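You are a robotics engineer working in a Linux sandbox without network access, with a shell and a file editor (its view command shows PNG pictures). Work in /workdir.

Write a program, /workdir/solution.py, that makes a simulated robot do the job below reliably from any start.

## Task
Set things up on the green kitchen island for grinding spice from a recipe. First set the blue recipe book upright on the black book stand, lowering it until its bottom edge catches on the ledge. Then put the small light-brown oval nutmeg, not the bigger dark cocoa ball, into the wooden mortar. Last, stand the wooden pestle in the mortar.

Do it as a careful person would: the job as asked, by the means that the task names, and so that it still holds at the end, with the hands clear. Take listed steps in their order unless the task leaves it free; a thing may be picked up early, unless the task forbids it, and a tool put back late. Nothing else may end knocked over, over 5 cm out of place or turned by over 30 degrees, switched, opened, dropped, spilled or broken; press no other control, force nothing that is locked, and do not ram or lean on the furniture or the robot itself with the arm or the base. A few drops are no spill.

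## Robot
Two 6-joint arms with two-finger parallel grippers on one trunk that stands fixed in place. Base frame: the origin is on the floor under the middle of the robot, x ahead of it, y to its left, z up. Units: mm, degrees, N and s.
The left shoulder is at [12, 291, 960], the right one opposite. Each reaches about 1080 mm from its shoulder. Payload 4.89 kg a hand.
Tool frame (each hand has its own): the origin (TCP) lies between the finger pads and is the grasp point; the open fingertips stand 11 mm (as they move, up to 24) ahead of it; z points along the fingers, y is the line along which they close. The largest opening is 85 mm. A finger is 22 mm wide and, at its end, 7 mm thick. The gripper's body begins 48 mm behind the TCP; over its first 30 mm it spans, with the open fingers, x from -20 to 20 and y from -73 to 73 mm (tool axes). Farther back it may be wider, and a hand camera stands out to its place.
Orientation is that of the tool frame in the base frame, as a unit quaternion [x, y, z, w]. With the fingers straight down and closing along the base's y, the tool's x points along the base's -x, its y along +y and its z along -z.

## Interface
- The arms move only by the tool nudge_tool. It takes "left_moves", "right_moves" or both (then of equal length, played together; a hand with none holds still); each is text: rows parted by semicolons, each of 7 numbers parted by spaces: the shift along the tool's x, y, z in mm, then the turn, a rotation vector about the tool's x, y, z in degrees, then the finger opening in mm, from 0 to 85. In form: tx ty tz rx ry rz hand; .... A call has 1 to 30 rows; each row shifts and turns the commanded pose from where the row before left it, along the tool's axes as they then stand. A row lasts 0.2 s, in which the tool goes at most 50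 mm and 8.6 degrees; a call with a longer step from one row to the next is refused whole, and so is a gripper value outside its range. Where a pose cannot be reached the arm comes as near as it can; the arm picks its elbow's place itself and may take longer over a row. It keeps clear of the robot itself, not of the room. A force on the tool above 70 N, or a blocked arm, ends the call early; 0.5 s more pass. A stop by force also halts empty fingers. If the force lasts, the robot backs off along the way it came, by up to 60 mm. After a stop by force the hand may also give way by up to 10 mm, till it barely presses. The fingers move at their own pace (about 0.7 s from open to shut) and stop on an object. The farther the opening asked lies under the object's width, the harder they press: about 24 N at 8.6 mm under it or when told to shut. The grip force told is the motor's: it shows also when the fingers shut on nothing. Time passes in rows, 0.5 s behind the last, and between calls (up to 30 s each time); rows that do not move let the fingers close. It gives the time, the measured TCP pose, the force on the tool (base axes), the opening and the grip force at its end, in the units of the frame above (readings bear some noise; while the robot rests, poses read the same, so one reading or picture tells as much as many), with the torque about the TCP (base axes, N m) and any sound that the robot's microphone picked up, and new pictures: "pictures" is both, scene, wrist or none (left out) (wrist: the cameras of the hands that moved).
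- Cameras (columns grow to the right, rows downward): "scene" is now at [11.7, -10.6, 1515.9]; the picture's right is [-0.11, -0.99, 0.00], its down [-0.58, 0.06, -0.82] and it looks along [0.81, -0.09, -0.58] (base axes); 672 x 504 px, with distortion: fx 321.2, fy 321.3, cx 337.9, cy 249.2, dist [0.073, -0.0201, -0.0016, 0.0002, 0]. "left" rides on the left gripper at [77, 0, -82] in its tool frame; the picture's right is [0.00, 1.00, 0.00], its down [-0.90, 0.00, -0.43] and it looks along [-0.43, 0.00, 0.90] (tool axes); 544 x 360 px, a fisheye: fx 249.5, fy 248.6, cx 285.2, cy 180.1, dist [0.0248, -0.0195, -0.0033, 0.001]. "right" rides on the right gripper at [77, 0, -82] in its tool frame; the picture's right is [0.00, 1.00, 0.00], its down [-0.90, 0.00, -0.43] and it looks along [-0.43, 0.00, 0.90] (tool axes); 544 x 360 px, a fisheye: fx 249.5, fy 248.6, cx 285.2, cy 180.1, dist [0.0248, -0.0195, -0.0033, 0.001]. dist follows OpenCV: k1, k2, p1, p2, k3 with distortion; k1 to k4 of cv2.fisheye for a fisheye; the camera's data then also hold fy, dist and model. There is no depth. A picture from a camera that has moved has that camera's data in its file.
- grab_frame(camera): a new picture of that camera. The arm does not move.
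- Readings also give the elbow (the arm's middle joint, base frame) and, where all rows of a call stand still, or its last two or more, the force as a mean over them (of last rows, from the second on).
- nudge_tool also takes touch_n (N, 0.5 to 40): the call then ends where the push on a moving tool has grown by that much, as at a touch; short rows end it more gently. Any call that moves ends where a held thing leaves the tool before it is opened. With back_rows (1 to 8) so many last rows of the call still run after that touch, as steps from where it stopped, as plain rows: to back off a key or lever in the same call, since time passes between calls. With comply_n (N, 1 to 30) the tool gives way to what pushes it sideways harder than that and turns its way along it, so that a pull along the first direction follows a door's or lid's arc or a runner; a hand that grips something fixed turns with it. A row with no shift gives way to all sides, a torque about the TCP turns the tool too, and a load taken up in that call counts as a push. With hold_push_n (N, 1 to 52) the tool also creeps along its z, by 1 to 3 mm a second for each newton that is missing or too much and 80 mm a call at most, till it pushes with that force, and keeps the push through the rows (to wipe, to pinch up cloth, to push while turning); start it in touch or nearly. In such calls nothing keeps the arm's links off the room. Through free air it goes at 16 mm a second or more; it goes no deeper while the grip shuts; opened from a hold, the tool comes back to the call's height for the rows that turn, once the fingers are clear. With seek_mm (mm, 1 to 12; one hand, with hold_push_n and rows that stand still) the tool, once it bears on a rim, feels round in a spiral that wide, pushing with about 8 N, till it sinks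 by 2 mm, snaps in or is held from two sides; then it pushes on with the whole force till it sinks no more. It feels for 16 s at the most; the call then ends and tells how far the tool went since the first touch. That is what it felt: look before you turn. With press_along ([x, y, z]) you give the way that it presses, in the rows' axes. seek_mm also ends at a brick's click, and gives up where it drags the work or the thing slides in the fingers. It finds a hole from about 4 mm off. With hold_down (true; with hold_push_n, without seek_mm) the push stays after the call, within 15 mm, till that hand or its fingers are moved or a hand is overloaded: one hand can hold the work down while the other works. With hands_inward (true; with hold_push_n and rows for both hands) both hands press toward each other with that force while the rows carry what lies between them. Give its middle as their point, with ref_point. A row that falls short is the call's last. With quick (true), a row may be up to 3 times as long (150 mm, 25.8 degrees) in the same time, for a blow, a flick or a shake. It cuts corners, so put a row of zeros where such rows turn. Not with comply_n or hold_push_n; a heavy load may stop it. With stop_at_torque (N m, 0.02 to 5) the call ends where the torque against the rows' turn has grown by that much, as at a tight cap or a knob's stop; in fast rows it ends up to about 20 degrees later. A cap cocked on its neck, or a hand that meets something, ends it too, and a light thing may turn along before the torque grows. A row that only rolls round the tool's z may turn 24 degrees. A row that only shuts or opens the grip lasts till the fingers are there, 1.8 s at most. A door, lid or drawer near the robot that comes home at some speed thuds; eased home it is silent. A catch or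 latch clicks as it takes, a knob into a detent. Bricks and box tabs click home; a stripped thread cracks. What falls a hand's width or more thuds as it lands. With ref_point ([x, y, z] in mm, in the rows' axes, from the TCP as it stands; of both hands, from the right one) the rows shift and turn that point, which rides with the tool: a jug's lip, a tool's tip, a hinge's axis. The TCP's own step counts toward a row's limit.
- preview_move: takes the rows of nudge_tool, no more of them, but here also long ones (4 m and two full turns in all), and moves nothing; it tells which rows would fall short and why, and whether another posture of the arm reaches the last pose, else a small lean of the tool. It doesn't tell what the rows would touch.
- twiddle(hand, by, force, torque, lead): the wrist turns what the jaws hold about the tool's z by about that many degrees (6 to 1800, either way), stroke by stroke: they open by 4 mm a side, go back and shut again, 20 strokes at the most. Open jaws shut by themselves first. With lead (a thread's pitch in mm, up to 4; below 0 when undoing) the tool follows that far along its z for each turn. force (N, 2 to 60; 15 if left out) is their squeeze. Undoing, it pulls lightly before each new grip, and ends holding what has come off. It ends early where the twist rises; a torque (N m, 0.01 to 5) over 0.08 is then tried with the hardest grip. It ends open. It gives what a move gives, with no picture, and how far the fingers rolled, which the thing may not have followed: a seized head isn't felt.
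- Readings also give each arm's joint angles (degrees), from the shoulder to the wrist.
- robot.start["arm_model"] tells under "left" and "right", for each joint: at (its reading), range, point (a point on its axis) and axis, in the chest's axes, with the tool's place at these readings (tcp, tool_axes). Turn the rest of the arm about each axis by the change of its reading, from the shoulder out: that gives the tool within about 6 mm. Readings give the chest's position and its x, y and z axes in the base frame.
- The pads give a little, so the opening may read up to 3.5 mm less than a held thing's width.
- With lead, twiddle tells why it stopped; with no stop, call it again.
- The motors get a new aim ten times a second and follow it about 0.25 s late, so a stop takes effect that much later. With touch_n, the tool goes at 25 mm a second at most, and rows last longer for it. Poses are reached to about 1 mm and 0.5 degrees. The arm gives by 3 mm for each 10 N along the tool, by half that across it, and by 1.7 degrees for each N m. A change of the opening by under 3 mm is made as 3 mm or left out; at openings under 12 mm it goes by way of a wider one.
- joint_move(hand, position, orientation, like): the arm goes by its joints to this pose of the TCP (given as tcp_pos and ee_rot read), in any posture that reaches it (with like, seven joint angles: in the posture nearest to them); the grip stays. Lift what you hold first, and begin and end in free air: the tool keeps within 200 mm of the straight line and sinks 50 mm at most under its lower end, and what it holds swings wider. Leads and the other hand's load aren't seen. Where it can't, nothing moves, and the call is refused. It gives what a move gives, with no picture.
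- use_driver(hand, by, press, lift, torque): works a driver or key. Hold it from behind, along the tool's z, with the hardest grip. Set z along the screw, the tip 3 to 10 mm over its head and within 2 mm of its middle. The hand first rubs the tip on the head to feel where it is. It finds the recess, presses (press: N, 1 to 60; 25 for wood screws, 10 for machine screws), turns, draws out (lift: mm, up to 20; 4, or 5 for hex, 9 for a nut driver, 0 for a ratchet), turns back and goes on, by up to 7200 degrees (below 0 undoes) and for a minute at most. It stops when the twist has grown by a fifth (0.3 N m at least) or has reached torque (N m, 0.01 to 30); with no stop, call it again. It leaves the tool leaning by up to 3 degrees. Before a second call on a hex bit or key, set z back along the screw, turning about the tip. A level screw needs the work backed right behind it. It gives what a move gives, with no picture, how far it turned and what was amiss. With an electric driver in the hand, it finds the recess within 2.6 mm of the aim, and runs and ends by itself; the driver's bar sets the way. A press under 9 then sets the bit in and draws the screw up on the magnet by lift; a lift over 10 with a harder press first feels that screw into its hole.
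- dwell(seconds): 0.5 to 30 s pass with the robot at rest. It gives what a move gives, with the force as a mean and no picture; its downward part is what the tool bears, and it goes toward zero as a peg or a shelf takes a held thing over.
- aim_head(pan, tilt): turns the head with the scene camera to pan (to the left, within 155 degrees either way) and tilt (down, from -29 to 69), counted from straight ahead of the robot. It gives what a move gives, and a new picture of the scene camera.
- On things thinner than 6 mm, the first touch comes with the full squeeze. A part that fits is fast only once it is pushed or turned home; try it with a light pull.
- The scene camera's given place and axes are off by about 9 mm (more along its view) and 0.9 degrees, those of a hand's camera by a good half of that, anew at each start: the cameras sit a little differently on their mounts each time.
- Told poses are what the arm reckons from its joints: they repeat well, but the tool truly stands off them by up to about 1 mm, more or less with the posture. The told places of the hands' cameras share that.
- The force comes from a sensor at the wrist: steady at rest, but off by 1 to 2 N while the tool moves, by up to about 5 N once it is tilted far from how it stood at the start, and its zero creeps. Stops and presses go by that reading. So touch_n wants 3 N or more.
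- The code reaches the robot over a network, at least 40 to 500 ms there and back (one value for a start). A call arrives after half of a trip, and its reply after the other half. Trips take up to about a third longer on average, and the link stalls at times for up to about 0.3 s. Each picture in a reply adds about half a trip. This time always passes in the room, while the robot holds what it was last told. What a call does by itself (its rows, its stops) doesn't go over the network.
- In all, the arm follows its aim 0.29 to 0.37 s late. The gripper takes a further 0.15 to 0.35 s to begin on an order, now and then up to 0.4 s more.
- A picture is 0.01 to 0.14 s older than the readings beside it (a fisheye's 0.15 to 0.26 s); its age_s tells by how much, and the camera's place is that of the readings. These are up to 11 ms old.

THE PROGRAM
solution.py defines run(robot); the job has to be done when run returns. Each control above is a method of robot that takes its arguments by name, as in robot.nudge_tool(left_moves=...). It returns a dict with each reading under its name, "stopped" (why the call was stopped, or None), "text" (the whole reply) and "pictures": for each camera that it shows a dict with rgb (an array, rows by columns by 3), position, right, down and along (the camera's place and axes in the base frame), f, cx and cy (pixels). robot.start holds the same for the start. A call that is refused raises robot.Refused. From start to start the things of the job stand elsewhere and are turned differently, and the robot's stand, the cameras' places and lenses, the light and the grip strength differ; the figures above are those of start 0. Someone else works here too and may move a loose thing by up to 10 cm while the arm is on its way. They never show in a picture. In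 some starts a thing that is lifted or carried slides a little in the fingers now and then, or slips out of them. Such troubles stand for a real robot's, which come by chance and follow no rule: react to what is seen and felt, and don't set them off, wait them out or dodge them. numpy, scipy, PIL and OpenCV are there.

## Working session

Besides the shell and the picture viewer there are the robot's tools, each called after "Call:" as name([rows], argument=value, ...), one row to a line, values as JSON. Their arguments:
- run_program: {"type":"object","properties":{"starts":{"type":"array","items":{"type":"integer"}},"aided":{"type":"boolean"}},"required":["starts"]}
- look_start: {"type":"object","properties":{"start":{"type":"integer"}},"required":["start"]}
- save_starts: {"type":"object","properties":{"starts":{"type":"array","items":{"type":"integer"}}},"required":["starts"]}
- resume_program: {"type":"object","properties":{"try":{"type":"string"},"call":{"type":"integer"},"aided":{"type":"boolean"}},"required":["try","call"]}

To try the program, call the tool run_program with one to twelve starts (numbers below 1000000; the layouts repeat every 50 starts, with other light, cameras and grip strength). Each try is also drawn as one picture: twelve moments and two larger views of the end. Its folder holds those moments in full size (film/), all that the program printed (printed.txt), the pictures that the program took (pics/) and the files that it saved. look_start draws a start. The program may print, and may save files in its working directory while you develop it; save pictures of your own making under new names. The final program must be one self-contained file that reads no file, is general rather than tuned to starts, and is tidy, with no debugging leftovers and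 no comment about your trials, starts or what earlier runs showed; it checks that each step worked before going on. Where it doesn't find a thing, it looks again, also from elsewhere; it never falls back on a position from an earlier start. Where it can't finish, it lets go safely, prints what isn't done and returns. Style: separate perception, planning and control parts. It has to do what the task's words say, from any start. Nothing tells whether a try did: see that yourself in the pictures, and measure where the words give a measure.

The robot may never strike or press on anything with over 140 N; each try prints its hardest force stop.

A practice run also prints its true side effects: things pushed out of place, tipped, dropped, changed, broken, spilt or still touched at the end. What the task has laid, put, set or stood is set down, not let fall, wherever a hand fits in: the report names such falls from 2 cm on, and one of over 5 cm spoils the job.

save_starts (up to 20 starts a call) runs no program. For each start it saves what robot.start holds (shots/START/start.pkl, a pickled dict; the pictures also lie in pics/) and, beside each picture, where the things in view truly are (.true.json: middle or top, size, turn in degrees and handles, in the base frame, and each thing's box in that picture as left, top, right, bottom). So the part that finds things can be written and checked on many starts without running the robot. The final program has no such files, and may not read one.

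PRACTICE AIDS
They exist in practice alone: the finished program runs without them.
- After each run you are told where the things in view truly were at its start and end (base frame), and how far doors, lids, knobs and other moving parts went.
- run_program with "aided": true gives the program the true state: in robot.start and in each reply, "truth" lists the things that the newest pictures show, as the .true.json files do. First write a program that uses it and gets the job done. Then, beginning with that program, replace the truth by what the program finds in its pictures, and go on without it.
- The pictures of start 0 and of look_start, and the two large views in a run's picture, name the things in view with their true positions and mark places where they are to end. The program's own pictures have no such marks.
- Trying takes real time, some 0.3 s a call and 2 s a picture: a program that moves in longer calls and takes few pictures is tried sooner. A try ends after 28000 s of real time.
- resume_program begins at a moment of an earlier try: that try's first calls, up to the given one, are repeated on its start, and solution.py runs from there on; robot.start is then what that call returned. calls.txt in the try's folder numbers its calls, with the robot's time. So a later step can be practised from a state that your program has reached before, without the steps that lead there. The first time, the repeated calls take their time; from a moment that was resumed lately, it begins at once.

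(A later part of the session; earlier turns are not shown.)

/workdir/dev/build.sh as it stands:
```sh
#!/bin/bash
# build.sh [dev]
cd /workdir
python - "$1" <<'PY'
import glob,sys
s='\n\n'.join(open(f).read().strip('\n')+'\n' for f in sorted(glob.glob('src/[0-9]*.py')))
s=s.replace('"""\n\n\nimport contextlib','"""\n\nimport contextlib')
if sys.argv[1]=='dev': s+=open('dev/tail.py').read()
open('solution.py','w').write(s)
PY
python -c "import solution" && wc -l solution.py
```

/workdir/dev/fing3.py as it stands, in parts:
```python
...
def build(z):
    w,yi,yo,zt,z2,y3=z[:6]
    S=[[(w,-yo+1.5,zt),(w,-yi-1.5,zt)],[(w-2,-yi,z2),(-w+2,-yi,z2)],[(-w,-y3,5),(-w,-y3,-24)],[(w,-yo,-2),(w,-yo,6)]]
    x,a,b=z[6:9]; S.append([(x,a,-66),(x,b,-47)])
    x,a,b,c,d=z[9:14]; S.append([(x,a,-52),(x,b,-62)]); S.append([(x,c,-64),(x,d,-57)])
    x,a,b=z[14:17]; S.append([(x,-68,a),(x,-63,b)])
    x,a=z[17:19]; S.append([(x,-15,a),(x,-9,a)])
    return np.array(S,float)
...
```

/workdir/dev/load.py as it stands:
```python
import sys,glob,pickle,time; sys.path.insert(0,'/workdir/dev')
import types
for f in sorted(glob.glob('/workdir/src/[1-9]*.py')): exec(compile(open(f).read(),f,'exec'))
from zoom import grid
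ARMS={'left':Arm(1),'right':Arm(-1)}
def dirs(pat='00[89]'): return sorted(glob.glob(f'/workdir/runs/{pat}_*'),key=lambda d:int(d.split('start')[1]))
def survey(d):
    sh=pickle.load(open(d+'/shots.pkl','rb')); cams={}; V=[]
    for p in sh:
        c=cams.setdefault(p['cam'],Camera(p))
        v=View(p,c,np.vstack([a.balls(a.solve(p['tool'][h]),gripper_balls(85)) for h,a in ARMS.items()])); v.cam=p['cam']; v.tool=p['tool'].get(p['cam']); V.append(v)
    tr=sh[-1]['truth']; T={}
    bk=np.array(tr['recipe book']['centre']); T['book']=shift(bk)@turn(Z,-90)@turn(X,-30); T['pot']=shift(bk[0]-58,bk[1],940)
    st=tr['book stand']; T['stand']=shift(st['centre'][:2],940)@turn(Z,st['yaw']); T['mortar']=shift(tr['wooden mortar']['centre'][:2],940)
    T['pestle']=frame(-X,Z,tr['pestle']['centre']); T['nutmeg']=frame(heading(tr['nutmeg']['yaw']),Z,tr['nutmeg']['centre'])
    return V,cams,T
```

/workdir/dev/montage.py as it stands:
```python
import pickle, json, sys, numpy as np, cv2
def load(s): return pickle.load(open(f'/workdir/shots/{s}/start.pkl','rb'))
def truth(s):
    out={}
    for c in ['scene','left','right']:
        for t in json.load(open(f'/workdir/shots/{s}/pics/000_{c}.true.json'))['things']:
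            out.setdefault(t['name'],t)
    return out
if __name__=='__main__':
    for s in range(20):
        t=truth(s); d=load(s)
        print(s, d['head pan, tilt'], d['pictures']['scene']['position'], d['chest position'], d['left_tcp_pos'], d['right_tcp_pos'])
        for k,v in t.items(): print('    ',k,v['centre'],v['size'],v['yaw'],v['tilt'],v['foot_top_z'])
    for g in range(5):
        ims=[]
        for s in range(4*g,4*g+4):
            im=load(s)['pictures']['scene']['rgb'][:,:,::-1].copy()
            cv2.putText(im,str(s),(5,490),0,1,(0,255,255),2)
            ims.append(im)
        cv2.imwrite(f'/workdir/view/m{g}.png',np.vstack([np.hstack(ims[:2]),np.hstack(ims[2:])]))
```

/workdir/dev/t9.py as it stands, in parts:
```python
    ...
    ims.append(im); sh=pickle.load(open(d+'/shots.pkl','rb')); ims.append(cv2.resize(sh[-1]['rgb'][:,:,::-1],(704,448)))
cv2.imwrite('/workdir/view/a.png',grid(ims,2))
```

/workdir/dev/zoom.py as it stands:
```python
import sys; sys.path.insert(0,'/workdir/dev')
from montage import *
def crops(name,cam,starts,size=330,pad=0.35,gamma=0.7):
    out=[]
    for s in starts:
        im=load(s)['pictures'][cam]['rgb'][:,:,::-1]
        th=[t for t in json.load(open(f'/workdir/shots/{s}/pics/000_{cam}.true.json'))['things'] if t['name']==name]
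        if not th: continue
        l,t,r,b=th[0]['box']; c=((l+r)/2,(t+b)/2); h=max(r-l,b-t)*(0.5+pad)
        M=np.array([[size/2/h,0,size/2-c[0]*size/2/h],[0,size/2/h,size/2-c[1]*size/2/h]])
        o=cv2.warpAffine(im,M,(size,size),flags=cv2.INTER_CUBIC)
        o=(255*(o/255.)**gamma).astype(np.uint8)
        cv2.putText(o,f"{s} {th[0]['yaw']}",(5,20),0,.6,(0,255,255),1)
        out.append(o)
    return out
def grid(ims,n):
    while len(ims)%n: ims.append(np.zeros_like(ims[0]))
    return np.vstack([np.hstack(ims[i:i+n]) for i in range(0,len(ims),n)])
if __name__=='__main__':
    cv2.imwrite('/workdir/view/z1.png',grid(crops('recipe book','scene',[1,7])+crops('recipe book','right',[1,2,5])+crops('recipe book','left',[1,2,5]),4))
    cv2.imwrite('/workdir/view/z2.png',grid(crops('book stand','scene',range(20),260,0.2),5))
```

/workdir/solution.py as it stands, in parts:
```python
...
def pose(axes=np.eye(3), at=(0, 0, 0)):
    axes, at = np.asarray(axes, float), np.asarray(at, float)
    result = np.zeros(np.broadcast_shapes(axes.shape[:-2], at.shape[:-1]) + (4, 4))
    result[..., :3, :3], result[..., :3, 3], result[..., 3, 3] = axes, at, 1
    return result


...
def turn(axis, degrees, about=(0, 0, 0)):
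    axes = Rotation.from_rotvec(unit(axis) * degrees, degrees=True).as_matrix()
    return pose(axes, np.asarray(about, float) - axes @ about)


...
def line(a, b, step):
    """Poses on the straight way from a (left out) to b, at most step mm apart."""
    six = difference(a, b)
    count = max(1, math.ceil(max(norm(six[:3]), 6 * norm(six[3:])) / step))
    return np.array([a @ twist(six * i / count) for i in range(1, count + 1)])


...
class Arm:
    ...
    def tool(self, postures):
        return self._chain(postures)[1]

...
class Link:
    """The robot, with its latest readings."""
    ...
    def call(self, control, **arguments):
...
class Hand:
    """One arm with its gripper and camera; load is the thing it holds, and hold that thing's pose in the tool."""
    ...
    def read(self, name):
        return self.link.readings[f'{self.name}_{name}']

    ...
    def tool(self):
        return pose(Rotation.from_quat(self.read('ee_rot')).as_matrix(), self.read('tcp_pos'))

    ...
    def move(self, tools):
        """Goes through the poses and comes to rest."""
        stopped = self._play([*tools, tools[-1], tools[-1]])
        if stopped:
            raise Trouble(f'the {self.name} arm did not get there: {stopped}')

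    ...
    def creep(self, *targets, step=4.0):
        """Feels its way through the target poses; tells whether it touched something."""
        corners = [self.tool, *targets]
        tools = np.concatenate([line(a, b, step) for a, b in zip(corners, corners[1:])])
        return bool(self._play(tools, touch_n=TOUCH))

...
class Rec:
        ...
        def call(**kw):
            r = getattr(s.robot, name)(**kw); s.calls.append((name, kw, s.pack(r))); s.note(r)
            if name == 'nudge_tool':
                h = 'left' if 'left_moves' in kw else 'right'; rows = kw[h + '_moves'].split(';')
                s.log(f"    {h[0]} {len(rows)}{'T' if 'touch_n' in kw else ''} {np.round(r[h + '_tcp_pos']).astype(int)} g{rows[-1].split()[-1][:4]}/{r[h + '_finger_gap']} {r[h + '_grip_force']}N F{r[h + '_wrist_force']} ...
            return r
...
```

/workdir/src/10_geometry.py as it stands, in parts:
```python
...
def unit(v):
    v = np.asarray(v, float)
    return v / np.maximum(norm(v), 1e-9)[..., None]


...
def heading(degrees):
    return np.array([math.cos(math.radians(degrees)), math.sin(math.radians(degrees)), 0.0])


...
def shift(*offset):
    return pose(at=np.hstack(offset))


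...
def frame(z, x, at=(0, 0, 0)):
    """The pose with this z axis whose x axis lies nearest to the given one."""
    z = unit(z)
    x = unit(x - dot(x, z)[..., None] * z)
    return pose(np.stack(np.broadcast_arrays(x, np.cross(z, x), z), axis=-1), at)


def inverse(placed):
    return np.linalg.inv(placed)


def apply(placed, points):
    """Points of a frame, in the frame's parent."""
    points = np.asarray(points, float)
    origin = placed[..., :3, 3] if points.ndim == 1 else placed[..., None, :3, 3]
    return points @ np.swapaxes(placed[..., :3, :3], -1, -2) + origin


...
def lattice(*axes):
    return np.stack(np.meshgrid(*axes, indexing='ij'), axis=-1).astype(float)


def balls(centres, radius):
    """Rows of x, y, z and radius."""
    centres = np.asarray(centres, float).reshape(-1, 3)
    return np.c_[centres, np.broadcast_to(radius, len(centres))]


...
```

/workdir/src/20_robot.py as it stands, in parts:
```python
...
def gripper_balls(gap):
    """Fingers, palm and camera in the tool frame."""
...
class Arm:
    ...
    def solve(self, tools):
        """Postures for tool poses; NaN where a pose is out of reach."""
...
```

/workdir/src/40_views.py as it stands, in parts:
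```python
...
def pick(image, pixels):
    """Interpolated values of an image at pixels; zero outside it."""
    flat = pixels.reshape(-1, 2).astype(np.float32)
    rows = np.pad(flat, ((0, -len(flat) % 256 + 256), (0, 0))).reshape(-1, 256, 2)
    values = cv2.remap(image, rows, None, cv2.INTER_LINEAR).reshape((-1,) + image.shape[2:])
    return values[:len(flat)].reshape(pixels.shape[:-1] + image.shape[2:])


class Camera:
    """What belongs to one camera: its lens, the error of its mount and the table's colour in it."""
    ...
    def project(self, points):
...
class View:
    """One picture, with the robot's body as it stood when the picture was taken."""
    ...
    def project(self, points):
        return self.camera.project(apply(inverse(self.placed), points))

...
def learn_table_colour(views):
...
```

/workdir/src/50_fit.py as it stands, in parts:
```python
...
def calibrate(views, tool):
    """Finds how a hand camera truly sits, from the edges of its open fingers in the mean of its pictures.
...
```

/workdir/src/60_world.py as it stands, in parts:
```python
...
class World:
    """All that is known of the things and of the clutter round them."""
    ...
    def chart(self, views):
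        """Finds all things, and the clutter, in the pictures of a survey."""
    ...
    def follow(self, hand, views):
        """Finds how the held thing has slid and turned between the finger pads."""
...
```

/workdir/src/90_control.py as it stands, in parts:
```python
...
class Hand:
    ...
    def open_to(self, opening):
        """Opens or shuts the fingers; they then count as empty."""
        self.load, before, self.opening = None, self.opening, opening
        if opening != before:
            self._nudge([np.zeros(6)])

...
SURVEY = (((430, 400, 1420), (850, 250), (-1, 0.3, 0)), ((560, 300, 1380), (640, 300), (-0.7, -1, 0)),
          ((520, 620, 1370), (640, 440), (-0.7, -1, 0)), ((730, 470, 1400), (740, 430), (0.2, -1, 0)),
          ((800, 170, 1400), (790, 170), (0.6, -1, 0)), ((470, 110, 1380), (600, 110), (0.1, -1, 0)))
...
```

Call:
run_program(starts=[0,2], aided=true)

```text
start 0: the program ran to its end; ended at 382 s after 146 calls; force stops 0; side effects: none; picture: runs/010_start0/film.png
truly, at the start (base frame, mm): recipe book middle [638.0, -390.0, 1048.0], turned -90.0 degrees; book stand middle [843.0, -108.0, 1041.0], turned -101.0 degrees; nutmeg middle [558.0, -122.0, 950.0], turned 120.0 degrees; wooden mortar middle [735.0, 166.0, 993.0], turned 107.0 degrees; pestle middle [809.0, 364.0, 961.0], turned -180.0 degrees
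truly, at the end (base frame, mm): recipe book middle [846.0, -113.0, 1060.0], turned -102.0 degrees; book stand middle [844.0, -108.0, 1041.0], turned -102.0 degrees; wooden mortar middle [735.0, 166.0, 993.0], turned 107.0 degrees; pestle middle [710.0, 195.0, 1048.0], turned 121.0 degrees; soup pot middle [580.0, -390.0, 1020.0], turned 90.0 degrees
truly, parts that move: left island drawer slides from 0 (shut) to 343 (open) mm: 0 at the start, 0 to 0 on the way, 0 at the end
144 Trying again: no hand can take the pestle where it lies.
144 Trying again: no hand can take the pestle where it lies.
144 Trying again: no hand can take the pestle where it lies.
144 Trying again: no hand can take the pestle where it lies.
144 Trying again: no hand can take the pestle where it lies.
144 Trying again: no hand can take the pestle where it lies.
144 Trying again: no hand can take the pestle where it lies.
144 Trying again: no hand can take the pestle where it lies.
144 Trying again: no hand can take the pestle where it lies.
144 Trying again: no hand can take the pestle where it lies.
144 Trying again: no hand can take the pestle where it lies.
144 Giving up: too many attempts failed. Not done: the pestle in the mortar.
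t382 calls147 real638 cpu44

start 2: the program ran to its end; ended at 289 s after 108 calls; force stops 0; side effects: none; picture: runs/010_start2/film.png
truly, at the start (base frame, mm): recipe book middle [638.0, -390.0, 1048.0], turned -90.0 degrees; book stand middle [696.0, -73.0, 1041.0], turned -49.0 degrees; nutmeg middle [510.0, 307.0, 950.0], turned 47.0 degrees; wooden mortar middle [768.0, 196.0, 993.0], turned 57.0 degrees; pestle middle [809.0, 363.0, 961.0], turned -180.0 degrees
truly, at the end (base frame, mm): recipe book middle [701.0, -69.0, 1060.0], turned -49.0 degrees; book stand middle [697.0, -72.0, 1041.0], turned -49.0 degrees; nutmeg middle [791.0, 197.0, 985.0], turned -9.0 degrees; wooden mortar middle [768.0, 196.0, 993.0], turned 57.0 degrees; pestle middle [786.0, 162.0, 1047.0], turned -63.0 degrees; soup pot middle [580.0, -390.0, 1020.0], turned 90.0 degrees
105 Trying again: no hand can take the pestle where it lies.
105 Trying again: no hand can take the pestle where it lies.
105 Trying again: no hand can take the pestle where it lies.
105 Trying again: no hand can take the pestle where it lies.
105 Trying again: no hand can take the pestle where it lies.
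105 Trying again: no hand can take the pestle where it lies.
105 Trying again: no hand can take the pestle where it lies.
105 Trying again: no hand can take the pestle where it lies.
105 Trying again: no hand can take the pestle where it lies.
105 Trying again: no hand can take the pestle where it lies.
105 Trying again: no hand can take the pestle where it lies.
105 Giving up: too many attempts failed. Not done: the pestle in the mortar.
t289 calls109 real484 cpu35
```

```bash
cd /workdir; cut -c1-190 runs/010_start0/log.txt | grep -v "^ *[0-9]* *[0-9]*     [lr] [0-9]* \[" | grep -v "PICK_UP pestle\|no hand" | head -80
```

```text
  0     0 SURVEY 
 26    60 chart 0.83/495 0.85/739 0.86/330 0.79/797 0.86/389 0.89/263
      mortar err[0 1 0] true[735 166 993] yaw107.0 tilt0
      book stand err[1 0 0] true[ 843 -108 1041] yaw-101.0 tilt0
      pot 
      recipe book err[ 1 -2  1] true[ 638 -390 1048] yaw-90.0 tilt12
      pestle err[ 1  2 -1] true[809 364 961] yaw-180.0 tilt9
      nutmeg err[0 0 0] true[ 558 -122  950] yaw120.0 tilt0
 26    60 PICK_UP recipe book
 26    60   grasp right cost38 gap26 at[-24   0  94] z[-0.71  0.   -0.71] phi-45 s1
 31    86   locate recipe book v2 True [0.68/222] err[ 2  1 -1] true[ 638 -390 1048] yaw-90.0 tilt12 up29
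 32    92     r 21T [ 685 -364 1130] g26.0/26.5 0.1N F[0.2, -0.8, -0.5] 
 34    96 SET_DOWN recipe book
 34    96   goal cost9 at[  0 -22 122] up12
 39   116   locate book stand v2 True [0.71/152] err[ 3 -1  0] true[ 843 -108 1041] yaw-101.0 tilt0 up0
 39   116   follow [0.68/134] [ 0.5  0.9 -0.9  0.6  0.2 -1.2] err[3 0 2] true[ 799 -159 1184] yaw-102.0 tilt12
 39   116   goal cost8 at[  0 -22 122] up12
 42   120   locate book stand v2 True [0.71/119] err[ 3 -1  0] true[ 843 -108 1041] yaw-101.0 tilt0 up0
 42   120   follow [0.69/187] [-0.4  0.1 -0.2  0.4  0.1  0.1] err[2 1 0] true[ 828 -106 1093] yaw-102.0 tilt5
 42   120   goal cost7 at[  0 -22 122] up12
 43   123     r 7T [ 850  -84 1166] g0.00/15.9 23.6N F[0.8, -0.7, -2.3] 
 44   126     r 14T [ 847  -84 1159] g0.00/15.9 24.0N F[0.3, -0.8, -3.0] stopped in row 7 (right hand): the force on the tool changed by as much as was asked; the commanded pose now lies on 
 46   126   locate book stand v2 True [0.68/119] err[ 3 -1  0] true[ 843 -108 1041] yaw-101.0 tilt0 up0
 50   132   locate recipe book v2 True [0.74/238] err[ 3 -1  0] true[ 827 -107 1066] yaw-104.0 tilt5 up11
 50   132 PICK_UP recipe book
 50   132   grasp right cost21 gap26 at[62  0 73] z[-0.97  0.   -0.26] phi-75 s1
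 55   142   locate recipe book v2 True [0.30/283 0.72/297 0.72/297] err[2 2 0] true[ 846 -113 1060] yaw-102.0 tilt6 up23
 55   142   locate pot v2 False [0.00/0 0.11/64]  up0
 55   142 PICK_UP nutmeg
 55   142   grasp left cost11 gap46 at[16  0  0] z[-1.  0.  0.] phi-90 s1
 60   155   locate nutmeg v2 True [0.75/82] err[2 0 0] true[ 558 -122  950] yaw120.0 tilt0 up90
 61   162     l 24T [ 560 -122  966] g46.0/46.4 0.0N F[-0.1, -0.4, 0.1] 
 65   169 SET_DOWN nutmeg
 65   169   goal cost8 at[24  0 51] up102
 69   178   locate mortar v2 True [0.55/163 0.56/163] err[ 0 -1  0] true[735 166 993] yaw107.0 tilt0 up0
 69   178   goal cost6 at[24  0 50] up102
 72   183   locate mortar v2 True [0.60/128 0.60/127] err[ 1 -1  0] true[735 166 993] yaw107.0 tilt0 up0
 72   183   goal cost6 at[24  0 50] up102
 73   190     l 22T [ 752  166 1024] g17.5/19.7 4.5N F[0.0, -0.5, -0.7] 
 74   193     l 15T [ 757  165 1003] g17.5/19.7 3.9N F[0.1, -0.9, 0.1] stopped in row 14 (left hand): the force on the tool changed by as much as was asked; the commanded pose now lies on th
 76   193   locate mortar v2 True [0.68/77] err[ 0 -2  0] true[735 166 993] yaw107.0 tilt0 up0
 80   200   locate nutmeg v2 True [0.48/72 0.47/58 0.50/69] err[ 2  0 -3] true[756 158 990] yaw-162.0 tilt57 up102
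 80   200   grasp left cost11 gap50 at[11  0 21] z[-0.97  0.   -0.26] phi-75 s1
 85   210   locate pestle v2 True [0.75/142] err[ 2  0 -1] true[809 364 961] yaw-180.0 tilt9 up91
 86   216     l 21T [790 364 970] g50.0/50.0 0.0N F[0.5, -1.3, -0.6] 
 88   221 SET_DOWN pestle
 88   221   goal cost3 at[-13   4 135] up0
 93   239   locate mortar v2 True [0.73/151] err[1 1 0] true[735 166 993] yaw107.0 tilt0 up0
 93   239   follow [0.45/108 0.46/108] [ 1.6 -0.6 -1.3  0.4 -0.6 -0. ] err[1 0 0] true[ 735  270 1089] yaw-141.0 tilt50
 93   239   goal cost2 at[-13   5 135] up0
 96   247   locate mortar v2 True [0.71/93] err[ 1 -1  0] true[735 166 993] yaw107.0 tilt0 up0
 96   247   follow [0.37/79 0.38/79] [ 0.4 -0.3 -4.2  0.1 -6.2  0.6] err[0 7 1] true[ 723  171 1166] yaw-111.0 tilt90
 96   247   goal cost2 at[-14   5 135] up0
 99   251   locate mortar v2 True [0.72/93] err[ 1 -1  0] true[735 166 993] yaw107.0 tilt0 up0
 99   251   follow [0.42/101 0.46/96] [ 0.1 -0.7  1.3  0.2  0.9  1.5] err[0 5 0] true[ 725  164 1166] yaw121.0 tilt96
 99   251   goal cost0 at[-14   5 135] up0
100   258     l 23T [ 718  176 1106] g0.00/27.3 23.8N F[0.9, -2.3, -4.9] 
101   261     l 14T [ 717  177 1094] g0.00/27.3 23.9N F[1.3, -2.3, -2.2] stopped in row 10 (left hand): the force on the tool changed by as much as was asked; the commanded pose now lies on 
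103   261   locate mortar v2 True [0.70/105] err[ 1 -1  0] true[735 166 993] yaw107.0 tilt0 up0
107   267   locate pestle v2 False [0.13/97 0.37/72 0.31/79] err[ 11 -24  28] true[ 711  195 1048] yaw121.0 tilt141 up0
109   276   locate pestle v3 False [0.11/153 0.40/144 0.34/155] err[ 12 -24  28] true[ 710  195 1048] yaw121.0 tilt141 up0
111   282   locate pestle v4 False [0.13/230 0.40/144 0.38/210] err[ 12 -24  28] true[ 710  195 1048] yaw121.0 tilt141 up0
113   292   locate pestle v5 False [0.12/278 0.40/144 0.39/266] err[ 11 -24  28] true[ 711  195 1048] yaw121.0 tilt141 up0
115   302 SURVEY 
144   371   locate pestle v12 True [0.12/271 0.46/377 0.35/373] err[286 -53 -87] true[ 710  195 1048] yaw121.0 tilt141 up90
144   371 PRINT Giving up: too many attempts failed. Not done: the pestle in the mortar.
```

View /workdir/runs/010_start0/film.png

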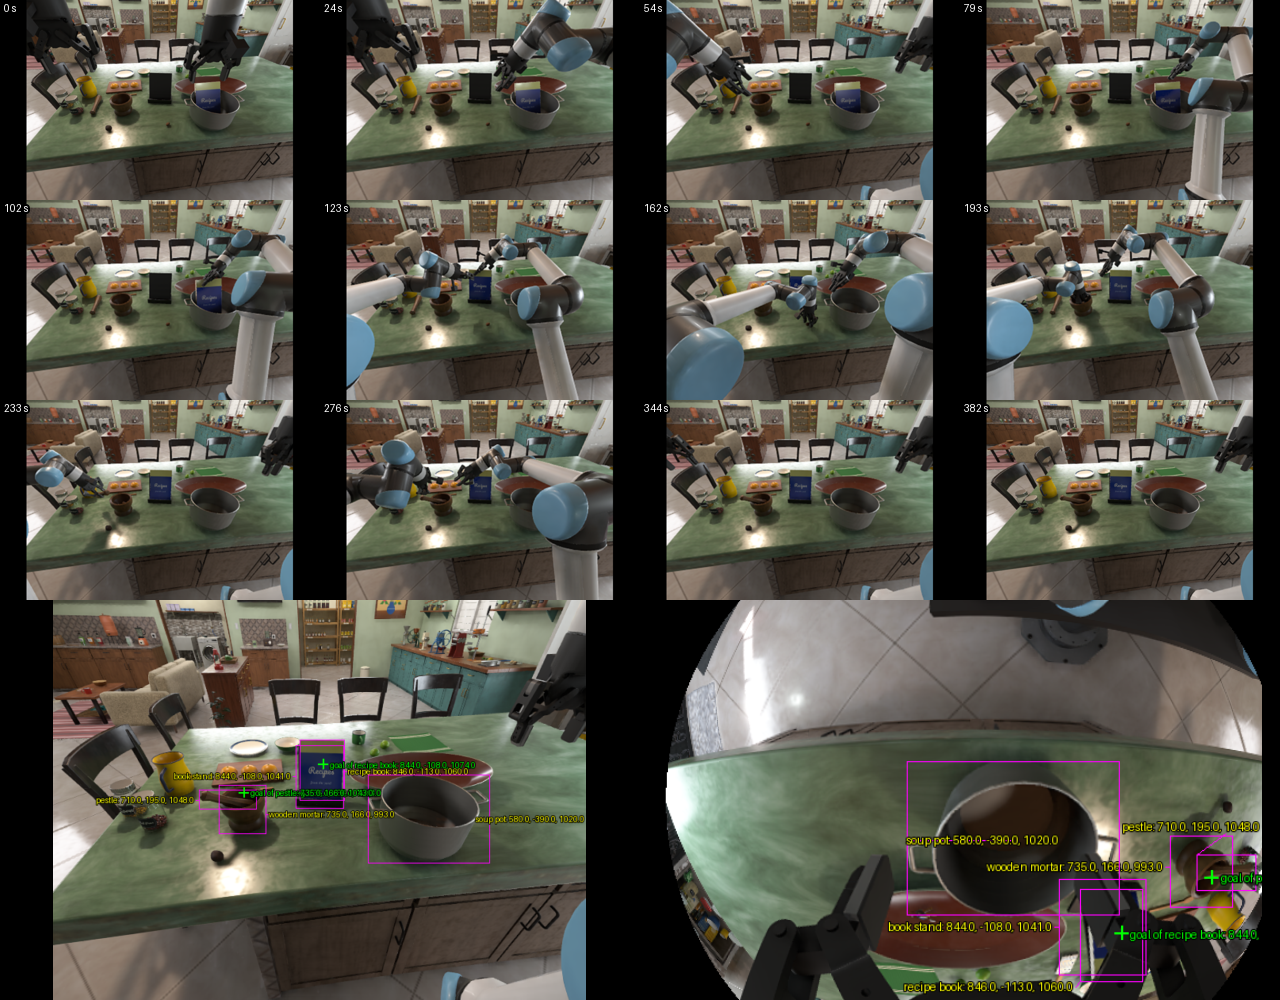

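```bash
cd /workdir; cat > dev/recshow.py <<'EOF'
import sys; sys.path.insert(0,'/workdir/dev')
from zoom import *
def pics(d):
    C=pickle.load(open(f'/workdir/runs/{d}/rec.pkl','rb')); return C,{i:(k,p) for i,(n,kw,r) in enumerate(C) for k,p in r['pictures'].items()}
if __name__=='__main__':
    C,P=pics(sys.argv[1]); ims=[]
    idx=[i for i in eval(sys.argv[2]) if i in P]; sc=float(sys.argv[3]) if len(sys.argv)>3 else .88
    for i in idx:
        k,p=P[i]; im=cv2.imdecode(p['rgb'],1)[:,:,::-1]; im=cv2.resize((255*(im/255)**.7).astype(np.uint8),None,fx=sc,fy=sc,interpolation=cv2.INTER_AREA); cv2.putText(im,f"{i} {k}",(5,20),0,.6,(0,255,255),2); ims.append(im)
    cv2.imwrite('/workdir/view/a.png',grid(ims,3 if sc<1.01 else 2))
EOF
python dev/recshow.py 010_start0 "[72,80,95,96,98,99,102,103,106,107,109,111]"; cut -c1-170 runs/010_start2/log.txt | grep -v "^ *[0-9]* *[0-9]*     [lr] [0-9]* \[" | grep -v "PICK_UP pestle\|no hand" | sed -n '9,70p'
```

```text
 26    58 PICK_UP recipe book
 26    58   grasp right cost38 gap26 at[ 0  0 94] z[ 0.71  0.   -0.71] phi45 s-1
 31    84   locate recipe book v2 True [0.71/189] err[ 2  0 -1] true[ 638 -390 1048] yaw-90.0 tilt12 up29
 32    90     r 20T [ 686 -390 1129] g26.0/26.0 0.1N F[-0.7, -0.8, -0.8] 
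 34    94 SET_DOWN recipe book
 34    94   goal cost7 at[  0 -16 121] up15
 39   113   locate book stand v2 True [0.65/165] err[0 0 0] true[ 696  -73 1041] yaw-49.0 tilt0 up0
 39   113   follow [0.71/155] [ 0.7 -0.4 -0.7  0.3  0.6 -0.1] err[1 1 2] true[ 661 -114 1202] yaw-43.0 tilt4
 39   113   goal cost5 at[  0 -16 121] up15
 42   116   locate book stand v2 True [0.67/133] err[2 0 0] true[ 696  -73 1041] yaw-49.0 tilt0 up0
 42   116   follow [0.61/174 0.61/174] [-0.4  0.2 -0.  -0.1 -0.2 -0.1] err[0 2 1] true[ 690  -79 1092] yaw-48.0 tilt3
 42   116   goal cost5 at[  0 -16 121] up15
 43   121     r 7T [ 707  -66 1164] g0.00/16.1 34.5N F[0.3, 0.9, -1.3] 
 44   123     r 13T [ 705  -68 1156] g0.00/16.1 34.8N F[0.6, 1.5, -1.2] stopped in row 7 (right hand): the force on the tool changed by as much as was asked; the commande
 46   123   locate book stand v2 True [0.71/130] err[2 0 0] true[ 696  -73 1041] yaw-49.0 tilt0 up0
 50   128   locate recipe book v2 True [0.56/196 0.24/258 0.34/287] err[0 1 1] true[ 689  -80 1065] yaw-47.0 tilt2 up16
 50   128 PICK_UP nutmeg
 50   128   grasp left cost12 gap46 at[16  0  0] z[-1.  0.  0.] phi-90 s-1
 55   145   locate nutmeg v2 True [0.78/83] err[1 1 0] true[510 307 950] yaw47.0 tilt0 up90
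 56   152     l 22T [511 308 966] g46.0/46.4 0.0N F[-0.1, 0.8, 0.4] 
 60   159 SET_DOWN nutmeg
 60   159   goal cost9 at[24  0 50] up78
 64   168   locate mortar v2 True [0.70/159] err[1 0 0] true[768 196 993] yaw57.0 tilt0 up0
 64   168   goal cost7 at[24  0 50] up78
 67   172   locate mortar v2 True [0.65/145] err[1 0 0] true[768 196 993] yaw57.0 tilt0 up0
 67   172   goal cost6 at[24  0 51] up78
 68   178     l 22T [ 786  196 1024] g17.5/19.6 7.9N F[-0.7, 0.8, 0.5] 
 69   182     l 14T [ 790  196 1001] g17.5/19.6 8.1N F[-0.6, 0.6, 1.2] stopped in row 14 (left hand): the force on the tool changed by as much as was asked; the commanded
 71   182   locate mortar v2 True [0.58/90 0.58/90] err[ 1 -1  0] true[768 196 993] yaw57.0 tilt0 up0
 75   189   locate nutmeg v2 True [0.62/70] err[1 0 0] true[791 198 985] yaw-9.0 tilt0 up78
 75   189   grasp left cost9 gap50 at[ 7  0 20] z[-0.97  0.   -0.26] phi-75 s1
 80   199   locate pestle v2 True [0.72/140] err[1 1 0] true[809 363 961] yaw-180.0 tilt9 up90
 81   205     l 21T [791 363 966] g50.0/49.5 0.2N F[-1.0, 0.1, 0.9] 
 83   209 SET_DOWN pestle
 83   209   goal cost2 at[-14  -2 135] up0
 89   227   locate mortar v2 True [0.45/86 0.45/86] err[2 0 0] true[768 196 993] yaw57.0 tilt0 up0
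 89   227   follow [0.52/106 0.52/106] [-0.5  0.5  0.7 -0.1 -1.3 -0. ] err[ 1  1 -1] true[ 724  296 1116] yaw-156.0 tilt36
 89   227   goal cost3 at[-15  -2 135] up0
 92   236   locate mortar v2 False [0.31/46 0.31/47] err[2 0 0] true[768 196 993] yaw57.0 tilt0 up0
 94   243   locate mortar v3 False [0.24/154 0.24/155] err[2 0 0] true[768 196 993] yaw57.0 tilt0 up0
 97   253   locate mortar v4 True [0.43/230 0.42/230] err[ 2 -1  0] true[768 196 993] yaw57.0 tilt0 up0
 97   253   follow [0.44/146 0.45/145] [ 1.9 -1.  -2.9  0.3  0.2  0.1] err[0 1 1] true[ 755  196 1168] yaw-111.0 tilt90
 97   253   goal cost0 at[-15  -2 135] up0
 98   260     l 21T [ 751  198 1108] g0.00/27.3 34.8N F[-1.1, -1.9, -1.4] 
 99   263     l 15T [ 751  198 1096] g0.00/27.3 35.2N F[-1.3, -1.7, 0.4] stopped in row 10 (left hand): the force on the tool changed by as much as was asked; the command
101   263   locate mortar v2 True [0.64/88] err[2 0 0] true[768 196 993] yaw57.0 tilt0 up0
105   269   locate pestle v2 True [0.10/90 0.40/76 0.29/124] err[196  73 -86] true[ 786  162 1047] yaw-63.0 tilt37 up90
105   269 PRINT Giving up: too many attempts failed. Not done: the pestle in the mortar.
```

View /workdir/view/a.png

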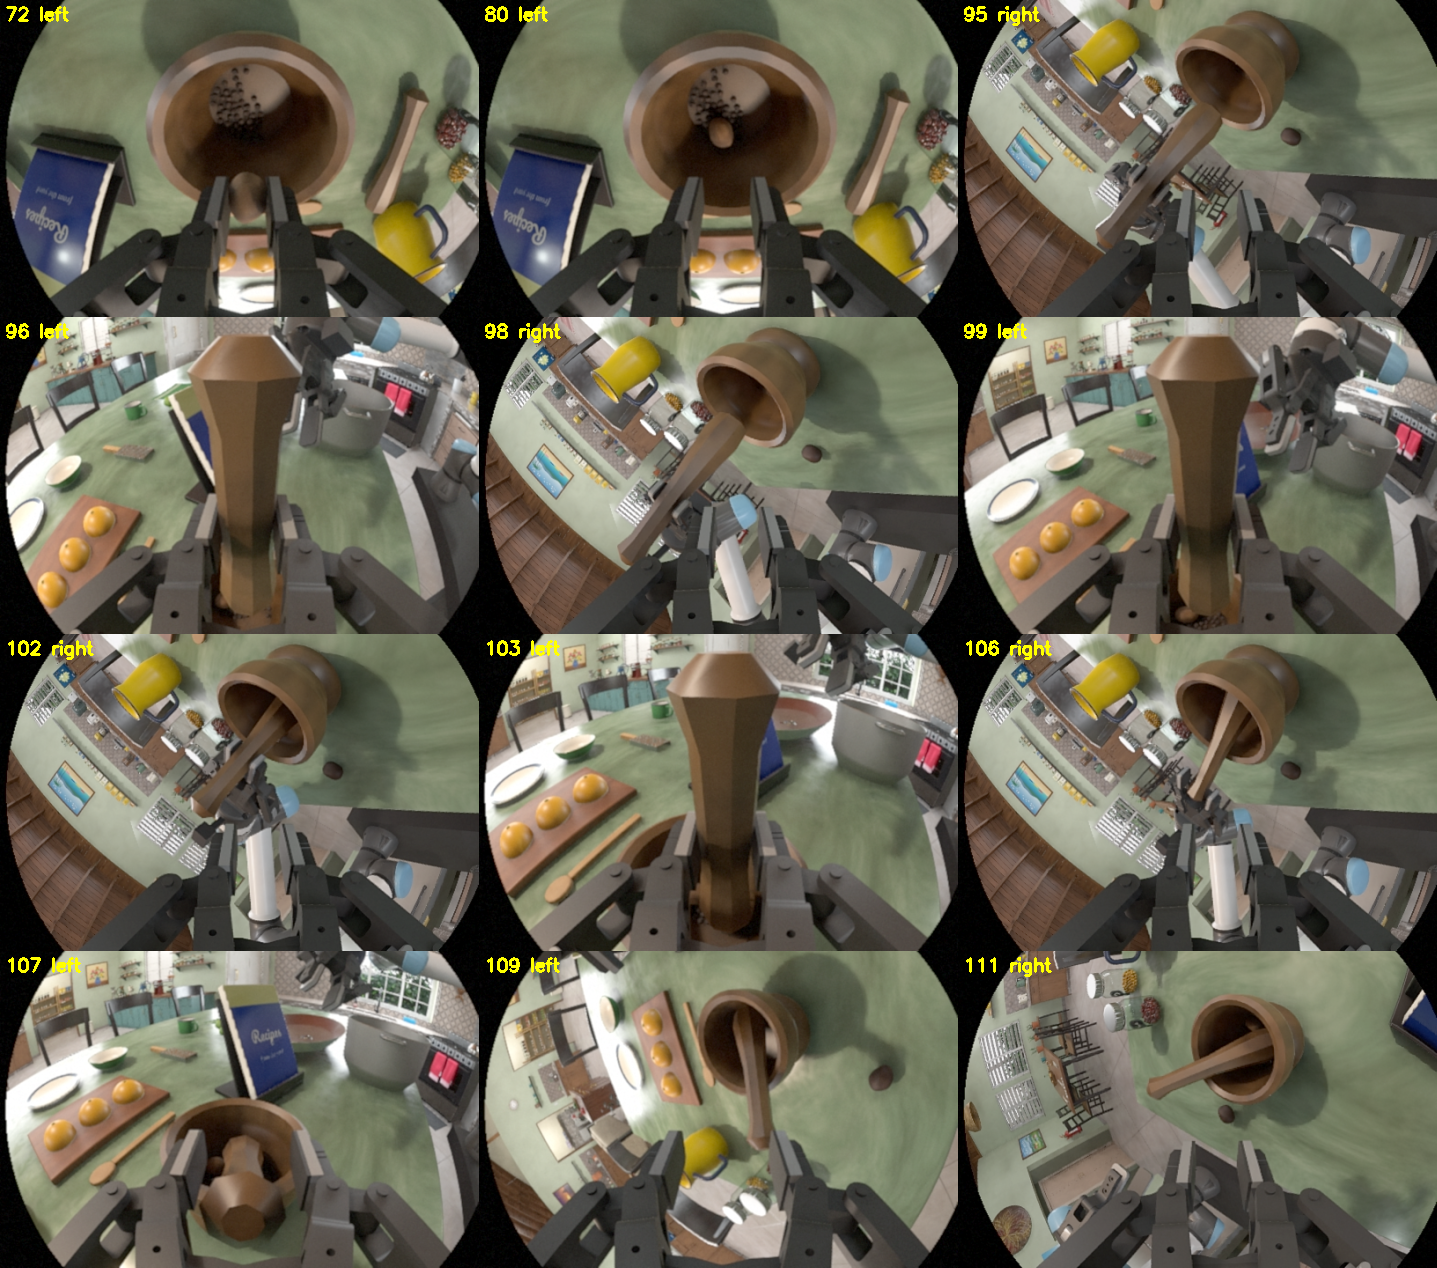

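```bash
cd /workdir; sed -n '94,104p' runs/010_start0/calls.txt; sed -n '86,90p' runs/010_start0/calls.txt; cat > dev/exp.sh <<'EOF'
#!/bin/bash
cd /workdir; dev/build.sh; cat $1 >> solution.py
EOF
chmod +x dev/exp.sh; cat > dev/e1.py <<'EOF'

def hands(robot):
    link = Link(robot); r = link.call('grab_frame', camera='left'); pl = r['pictures']['left']; pr = link.call('grab_frame', camera='right')['pictures']['right']
    link.call('dwell', seconds=0.5)
    class R: start = {'pictures': {'left': pl, 'right': pr}}
    real, link.robot = link.robot, R; L, Rr = Hand(link, 'left', 1), Hand(link, 'right', -1); link.robot = real
    return link, L, Rr
def truth(link):
    return {t['name']: t for t in link.call('grab_frame', camera='right')['truth']}
def run(robot):
    link, L, R = hands(robot); L.opening = 0; T = truth(link); m = np.array(T['wooden mortar']['centre']); p = np.array(T['pestle']['centre']); print(T['pestle'], T['wooden mortar'], L.tool.round(2))
    T0 = L.tool
    # undo the lean of 6 degrees
    T0 = T0 @ turn(Y, 6); L.move(line(L.tool, T0, 10)); T = truth(link); print(T['pestle'])
    p = np.array(T['pestle']['centre']); off = T0[:3, 3] - p
    for x, y in [(0, 0), (-10, 0), (-20, 0), (-28, 0), (-14, 14), (0, 14), (0, 26), (-10, -14), (-18, -18), (-20, 20)]:
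        at = lambda z: pose(T0[:3, :3], np.array([m[0] + x, m[1] + y, z]) + off)
        L.move(line(L.tool, at(1090), 15)); hit = L.creep(at(1058), step=2); T = truth(link)
        print((x, y), hit, (np.array(T['pestle']['centre']) - m * [1, 1, 0]), T['pestle']['tilt'], (L.tool[:3, 3] - off - m * [1, 1, 0]).round(1), L.read('wrist_force'), L.read('torque'))
        L.move(line(L.tool, at(1090), 15))
EOF
dev/exp.sh dev/e1.py; python - <<'EOF'
import json,glob
for s in (10,14,15,18):
    t=json.load(open(glob.glob(f'/workdir/shots/{s}/**/*scene*.true.json',recursive=True)[0])); t=t if isinstance(t,list) else t.get('things',t)
    print(s,[ (x['centre'],x['yaw'],x.get('size')) for x in t if x['name'] in('wooden mortar','pestle')])
EOF
```

```text
94 247.0 s nudge_tool
95 247.3 s grab_frame
96 247.8 s grab_frame
97 251.1 s nudge_tool
98 251.5 s grab_frame
99 252.0 s grab_frame
100 258.4 s nudge_tool
101 261.1 s nudge_tool
102 261.5 s grab_frame
103 262.2 s grab_frame
104 264.1 s nudge_tool
86 216.4 s nudge_tool
87 218.8 s nudge_tool
88 221.2 s nudge_tool
89 227.3 s nudge_tool
90 232.6 s nudge_tool
1560 solution.py
10 [([676.0, 201.0, 993.0], 41.0, [144.0, 144.0, 105.0]), ([759.0, 414.0, 961.0], -180.0, [200.0, 46.0, 46.0])]
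14 [([704.0, 132.0, 993.0], -22.0, [144.0, 144.0, 105.0]), ([759.0, 364.0, 961.0], -180.0, [200.0, 46.0, 46.0])]
15 [([669.0, 324.0, 993.0], -3.0, [144.0, 144.0, 105.0]), ([759.0, 464.0, 961.0], -180.0, [200.0, 46.0, 46.0])]
18 [([704.0, 219.0, 993.0], 38.0, [144.0, 144.0, 105.0]), ([759.0, 413.0, 961.0], -180.0, [200.0, 46.0, 46.0])]
```

Call:
resume_program(try="010_start0", call=97, aided=true)

```text
start 0: the program ran to its end; ended at 324 s after 46 calls; force stops 0; side effects: pestle is still touched; picture: runs/011_start0/film.png
truly, at the start (base frame, mm): recipe book middle [638.0, -390.0, 1048.0], turned -90.0 degrees; book stand middle [843.0, -108.0, 1041.0], turned -101.0 degrees; nutmeg middle [558.0, -122.0, 950.0], turned 120.0 degrees; wooden mortar middle [735.0, 166.0, 993.0], turned 107.0 degrees; pestle middle [809.0, 364.0, 961.0], turned -180.0 degrees
truly, at the end (base frame, mm): recipe book middle [846.0, -113.0, 1060.0], turned -102.0 degrees; book stand middle [844.0, -108.0, 1041.0], turned -102.0 degrees; nutmeg middle [759.0, 158.0, 987.0], turned 85.0 degrees; wooden mortar middle [735.0, 166.0, 993.0], turned 107.0 degrees; pestle middle [714.0, 187.0, 1083.0], turned 115.0 degrees; cocoa ball middle [570.0, 230.0, 956.0], turned 90.0 degrees; swizzle paddle middle [925.0, 180.0, 945.0], turned 94.0 degrees; lid middle [760.0, 470.0, 1052.0], turned -100.0 degrees; red peas storage jar middle [760.0, 470.0, 999.0], turned -100.0 degrees; orange half middle [1060.0, 188.0, 973.0], turned 90.0 degrees; water jug middle [956.0, 460.0, 1013.0], turned -180.0 degrees; orange half middle [1060.0, 276.0, 973.0], turned 90.0 degrees; orange half middle [1060.0, 100.0, 973.0], turned 90.0 degrees; lid middle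 [840.0, 565.0, 1052.0], turned -100.0 degrees; wooden board middle [1080.0, 190.0, 948.0], turned 93.0 degrees; corn storage jar middle [840.0, 565.0, 999.0], turned -100.0 degrees
truly, parts that move: left island drawer slides from 0 (shut) to 343 (open) mm: 0 at the start, 0 to 0 on the way, 0 at the end
{'name': 'pestle', 'centre': [725.0, 164.0, 1166.0], 'size': [200.0, 46.0, 46.0], 'yaw': 121.0, 'tilt': 96, 'foot_top_z': [1064.0, 1268.0]} {'name': 'wooden mortar', 'centre': [735.0, 166.0, 993.0], 'size': [144.0, 144.0, 105.0], 'yaw': 107.0, 'tilt': 0, 'foot_top_z': [940.0, 1045.0]} [[ 8.0000e-02 -8.7000e-01  4.9000e-01  7.1900e+02]
 [-1.2000e-01 -5.0000e-01 -8.6000e-01  1.7420e+02]
 [ 9.9000e-01  1.0000e-02 -1.4000e-01  1.1842e+03]
 [ 0.0000e+00  0.0000e+00  0.0000e+00  1.0000e+00]]
{'name': 'pestle', 'centre': [726.0, 162.0, 1168.0], 'size': [200.0, 46.0, 46.0], 'yaw': 120.0, 'tilt': 101, 'foot_top_z': [1065.0, 1271.0]}
(0, 0) True [0.000e+00 1.000e+00 1.092e+03] 102 [1.0000e-01 6.0000e-01 1.0922e+03] [1.5, -2.4, -5.2] [-0.45, -0.24, -0.06]
(-10, 0) True [-1.000e+01  1.000e+00  1.092e+03] 102 [  -9.9    1.3 1092.6] [1.5, -2.5, -5.1] [-0.45, -0.25, -0.05]
(-20, 0) True [-2.000e+01  1.000e+00  1.091e+03] 102 [-1.930e+01  4.000e-01  1.091e+03] [1.3, -2.2, -5.7] [-0.5, -0.26, -0.06]
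(-28, 0) True [ -28.    0. 1077.] 101 [-2.7900e+01 -1.0000e-01  1.0834e+03] [1.6, -2.3, -4.7] [-0.42, -0.23, -0.07]
(-14, 14) True [ -14.   13. 1075.] 100 [ -14.3   13.3 1080.4] [1.2, -2.7, -1.2] [-0.5, -0.23, -0.05]
(0, 14) True [-1.000e+00  1.300e+01  1.085e+03] 99 [-8.0000e-01  1.3700e+01  1.0904e+03] [-0.3, -1.8, -3.0] [-0.54, -0.12, -0.15]
(0, 26) True [1.000e+00 2.700e+01 1.087e+03] 98 [9.000e-01 2.670e+01 1.093e+03] [1.4, -2.5, -4.8] [-0.42, -0.23, -0.05]
(-10, -14) True [ -10.  -13. 1076.] 97 [  -9.5  -13.6 1081.8] [1.2, -2.3, -2.3] [-0.45, -0.25, -0.04]
(-18, -18) True [ -19.  -16. 1081.] 93 [ -17.8  -17.2 1087.3] [2.6, -1.3, -4.1] [-0.32, -0.28, -0.11]
(-20, 20) True [ -21.   21. 1075.] 95 [ -20.    20.2 1081.8] [2.6, -2.5, -3.2] [-0.4, -0.3, -0.09]
```

```bash
cd /workdir; cat > dev/replay.py <<'EOF'
"""Offline helpers for recorded tries."""
from load import *
exec(open('/workdir/dev/tail.py').read())
class End(BaseException): pass
def unpack(r):
    r=dict(r); r['pictures']={k:dict(p,rgb=cv2.imdecode(p['rgb'],1)) for k,p in r['pictures'].items()}; return r
def record(d): return pickle.load(open(f'/workdir/runs/{d}/rec.pkl','rb'))
class Try:
    """Calibrated views and truth of a recorded try."""
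    def __init__(s,d):
        s.C=record(d); s.R=[]; s.truths=[]; r={}; tr={}
        for n,kw,x in s.C:
            r={**r,**x}; s.R.append(r); tr={**tr,**{t['name']:t for t in x.get('truth') or []}}; s.truths.append(tr)
        s.cams={h:Camera(s.C[0][2]['pictures'][h]) for h in ARMS}
        s.shots=[i for i,(n,kw,x) in enumerate(s.C) if n=='grab_frame']; s.survey=s.shots[:2*len(SURVEY)]
        for h in ARMS:
            I=[i for i in s.survey if s.C[i][1]['camera']==h]; V=[s.view(i) for i in I]; learn_table_colour(V); calibrate(V,s.tool(I[-1],h))
    def tool(s,i,h): r=s.R[i]; return pose(Rotation.from_quat(r[h+'_ee_rot']).as_matrix(),r[h+'_tcp_pos'])
    def view(s,i):
        h=s.C[i][1]['camera']; r=s.R[i]
        body=np.vstack([a.balls(np.delete(r[k+'_joint angles'],2),gripper_balls(r[k+'_finger_gap'])) for k,a in ARMS.items()])
        return View(unpack(s.C[i][2])['pictures'][h],s.cams[h],body)
    def world(s):
        w=World(); w.chart([s.view(i) for i in s.survey]); return w
EOF
cat > dev/t11.py <<'EOF'
from replay import *
ims=[]
for d,I in (('010_start0',(69,72,76,80)),('010_start2',(64,67,71,75))):
    t=Try(d); m=t.truths[I[0]]['wooden mortar']; M=shift(m['centre'][:2],0)@turn(Z,m['yaw'])
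    for z in (963,975):
      for i in I:
        v=t.view(i); P=lattice(np.arange(50,-50,-.4),np.arange(50,-50,-.4),[z])[:,:,0]
        im=pick(v.rgb,v.project(apply(M,P))); im=(255*(im/im.max())**.6).astype(np.uint8)[:,:,::-1].copy()
        for r in (20,40): cv2.circle(im,(125,125),int(r/.4),(0,255,0),1)
        cv2.putText(im,f'{i} z{z}',(5,20),0,.6,(0,255,255),1); ims.append(im)
cv2.imwrite('/workdir/view/a.png',grid(ims,4))
EOF
python dev/t11.py
```

```text
(no output)
```

View /workdir/view/a.png

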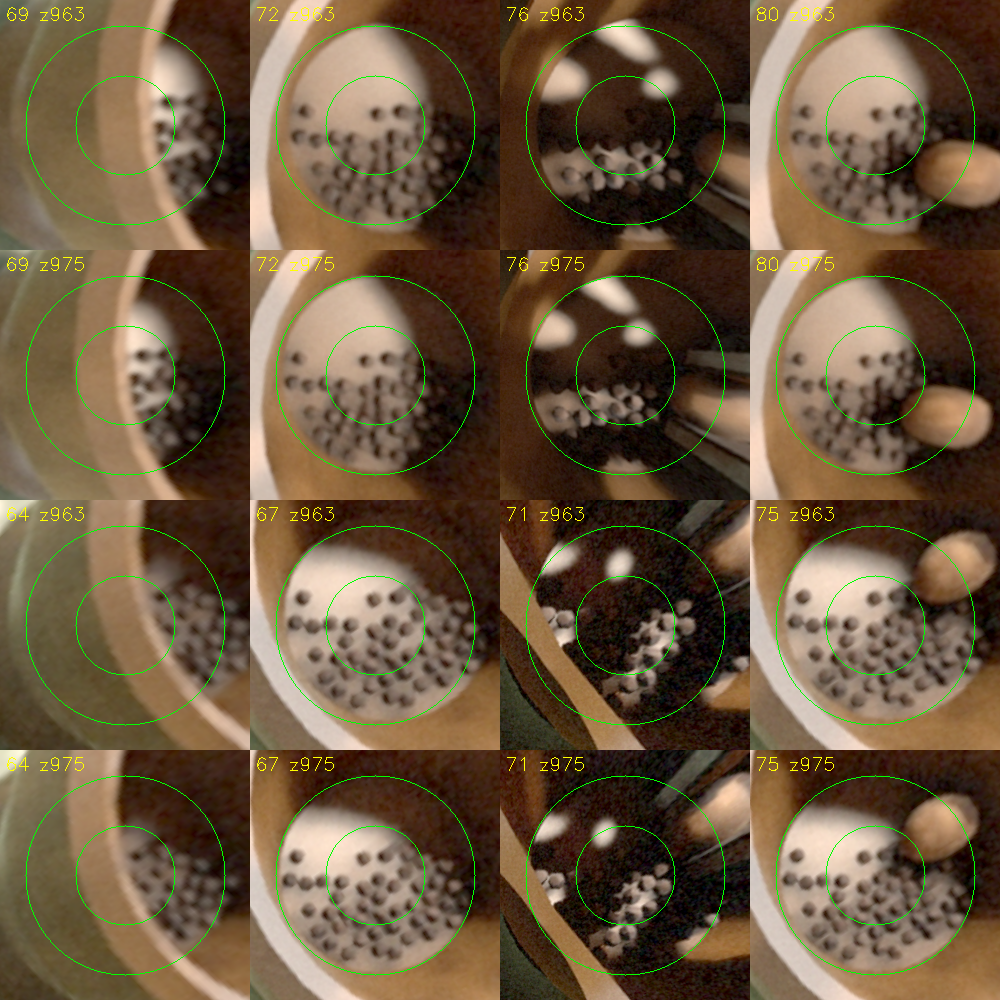

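```bash
cd /workdir; cat > dev/e2.py <<'EOF'

def run(robot):
    np.set_printoptions(suppress=True, precision=1)
    link = Link(robot); L = Hand(link, 'left', 1); R = Hand(link, 'right', -1)
    def truth(): return {t['name']: t for t in link.call('dwell', seconds=0.5)['truth']}
    def jm(h, T):
        q = np.linspace(h.posture, h.arm.solve(T), 200); h.follow([(q, np.full(200, 50.))])
    jm(R, R.arm.tool(R.home)); link.call('aim_head', pan=15, tilt=35); T = truth()
    m = T['wooden mortar']; M = shift(m['centre'][:2], 0) @ turn(Z, m['yaw']); P = frame(-X, Z, T['pestle']['centre'])
    G = shift(0, 0, 18) @ turn(Y, -30) @ frame(-X, Z, 7 * X)
    L.open_to(50); jm(L, P @ G @ shift(0, 0, -150)); L.move(line(L.tool, P @ G, 15)); L.open_to(0); L.move(line(L.tool, shift(-50, 0, 200) @ L.tool, 20))
    e = unit((M[:3, 3] - L.arm.base) * [1, 1, 0])
    at = lambda x, y, z: frame(Z, -e, apply(M, [x, y, z])) @ G
    jm(L, at(0, 0, 1180)); t = truth()['pestle']; print(t)
    for x, y in [(0, 0)] + [tuple((r * heading(a)[:2]).round()) for r in (9, 17) for a in range(0, 360, 45)] + [(22, 0), (-22, 0)]:
        L.move(line(L.tool, at(x, y, 1090), 15)); f = L.read('wrist_force'); hit = L.creep(at(x, y, 1066), step=2); t = truth()['pestle']
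        print(f'{x:.0f} {y:.0f}', apply(inverse(M), t['centre']), t['tilt'], t['foot_top_z'][0], np.subtract(L.read('wrist_force'), f))
        L.move(line(L.tool, at(x, y, 1090), 15))
EOF
dev/exp.sh dev/e2.py
```

```text
1560 solution.py
```

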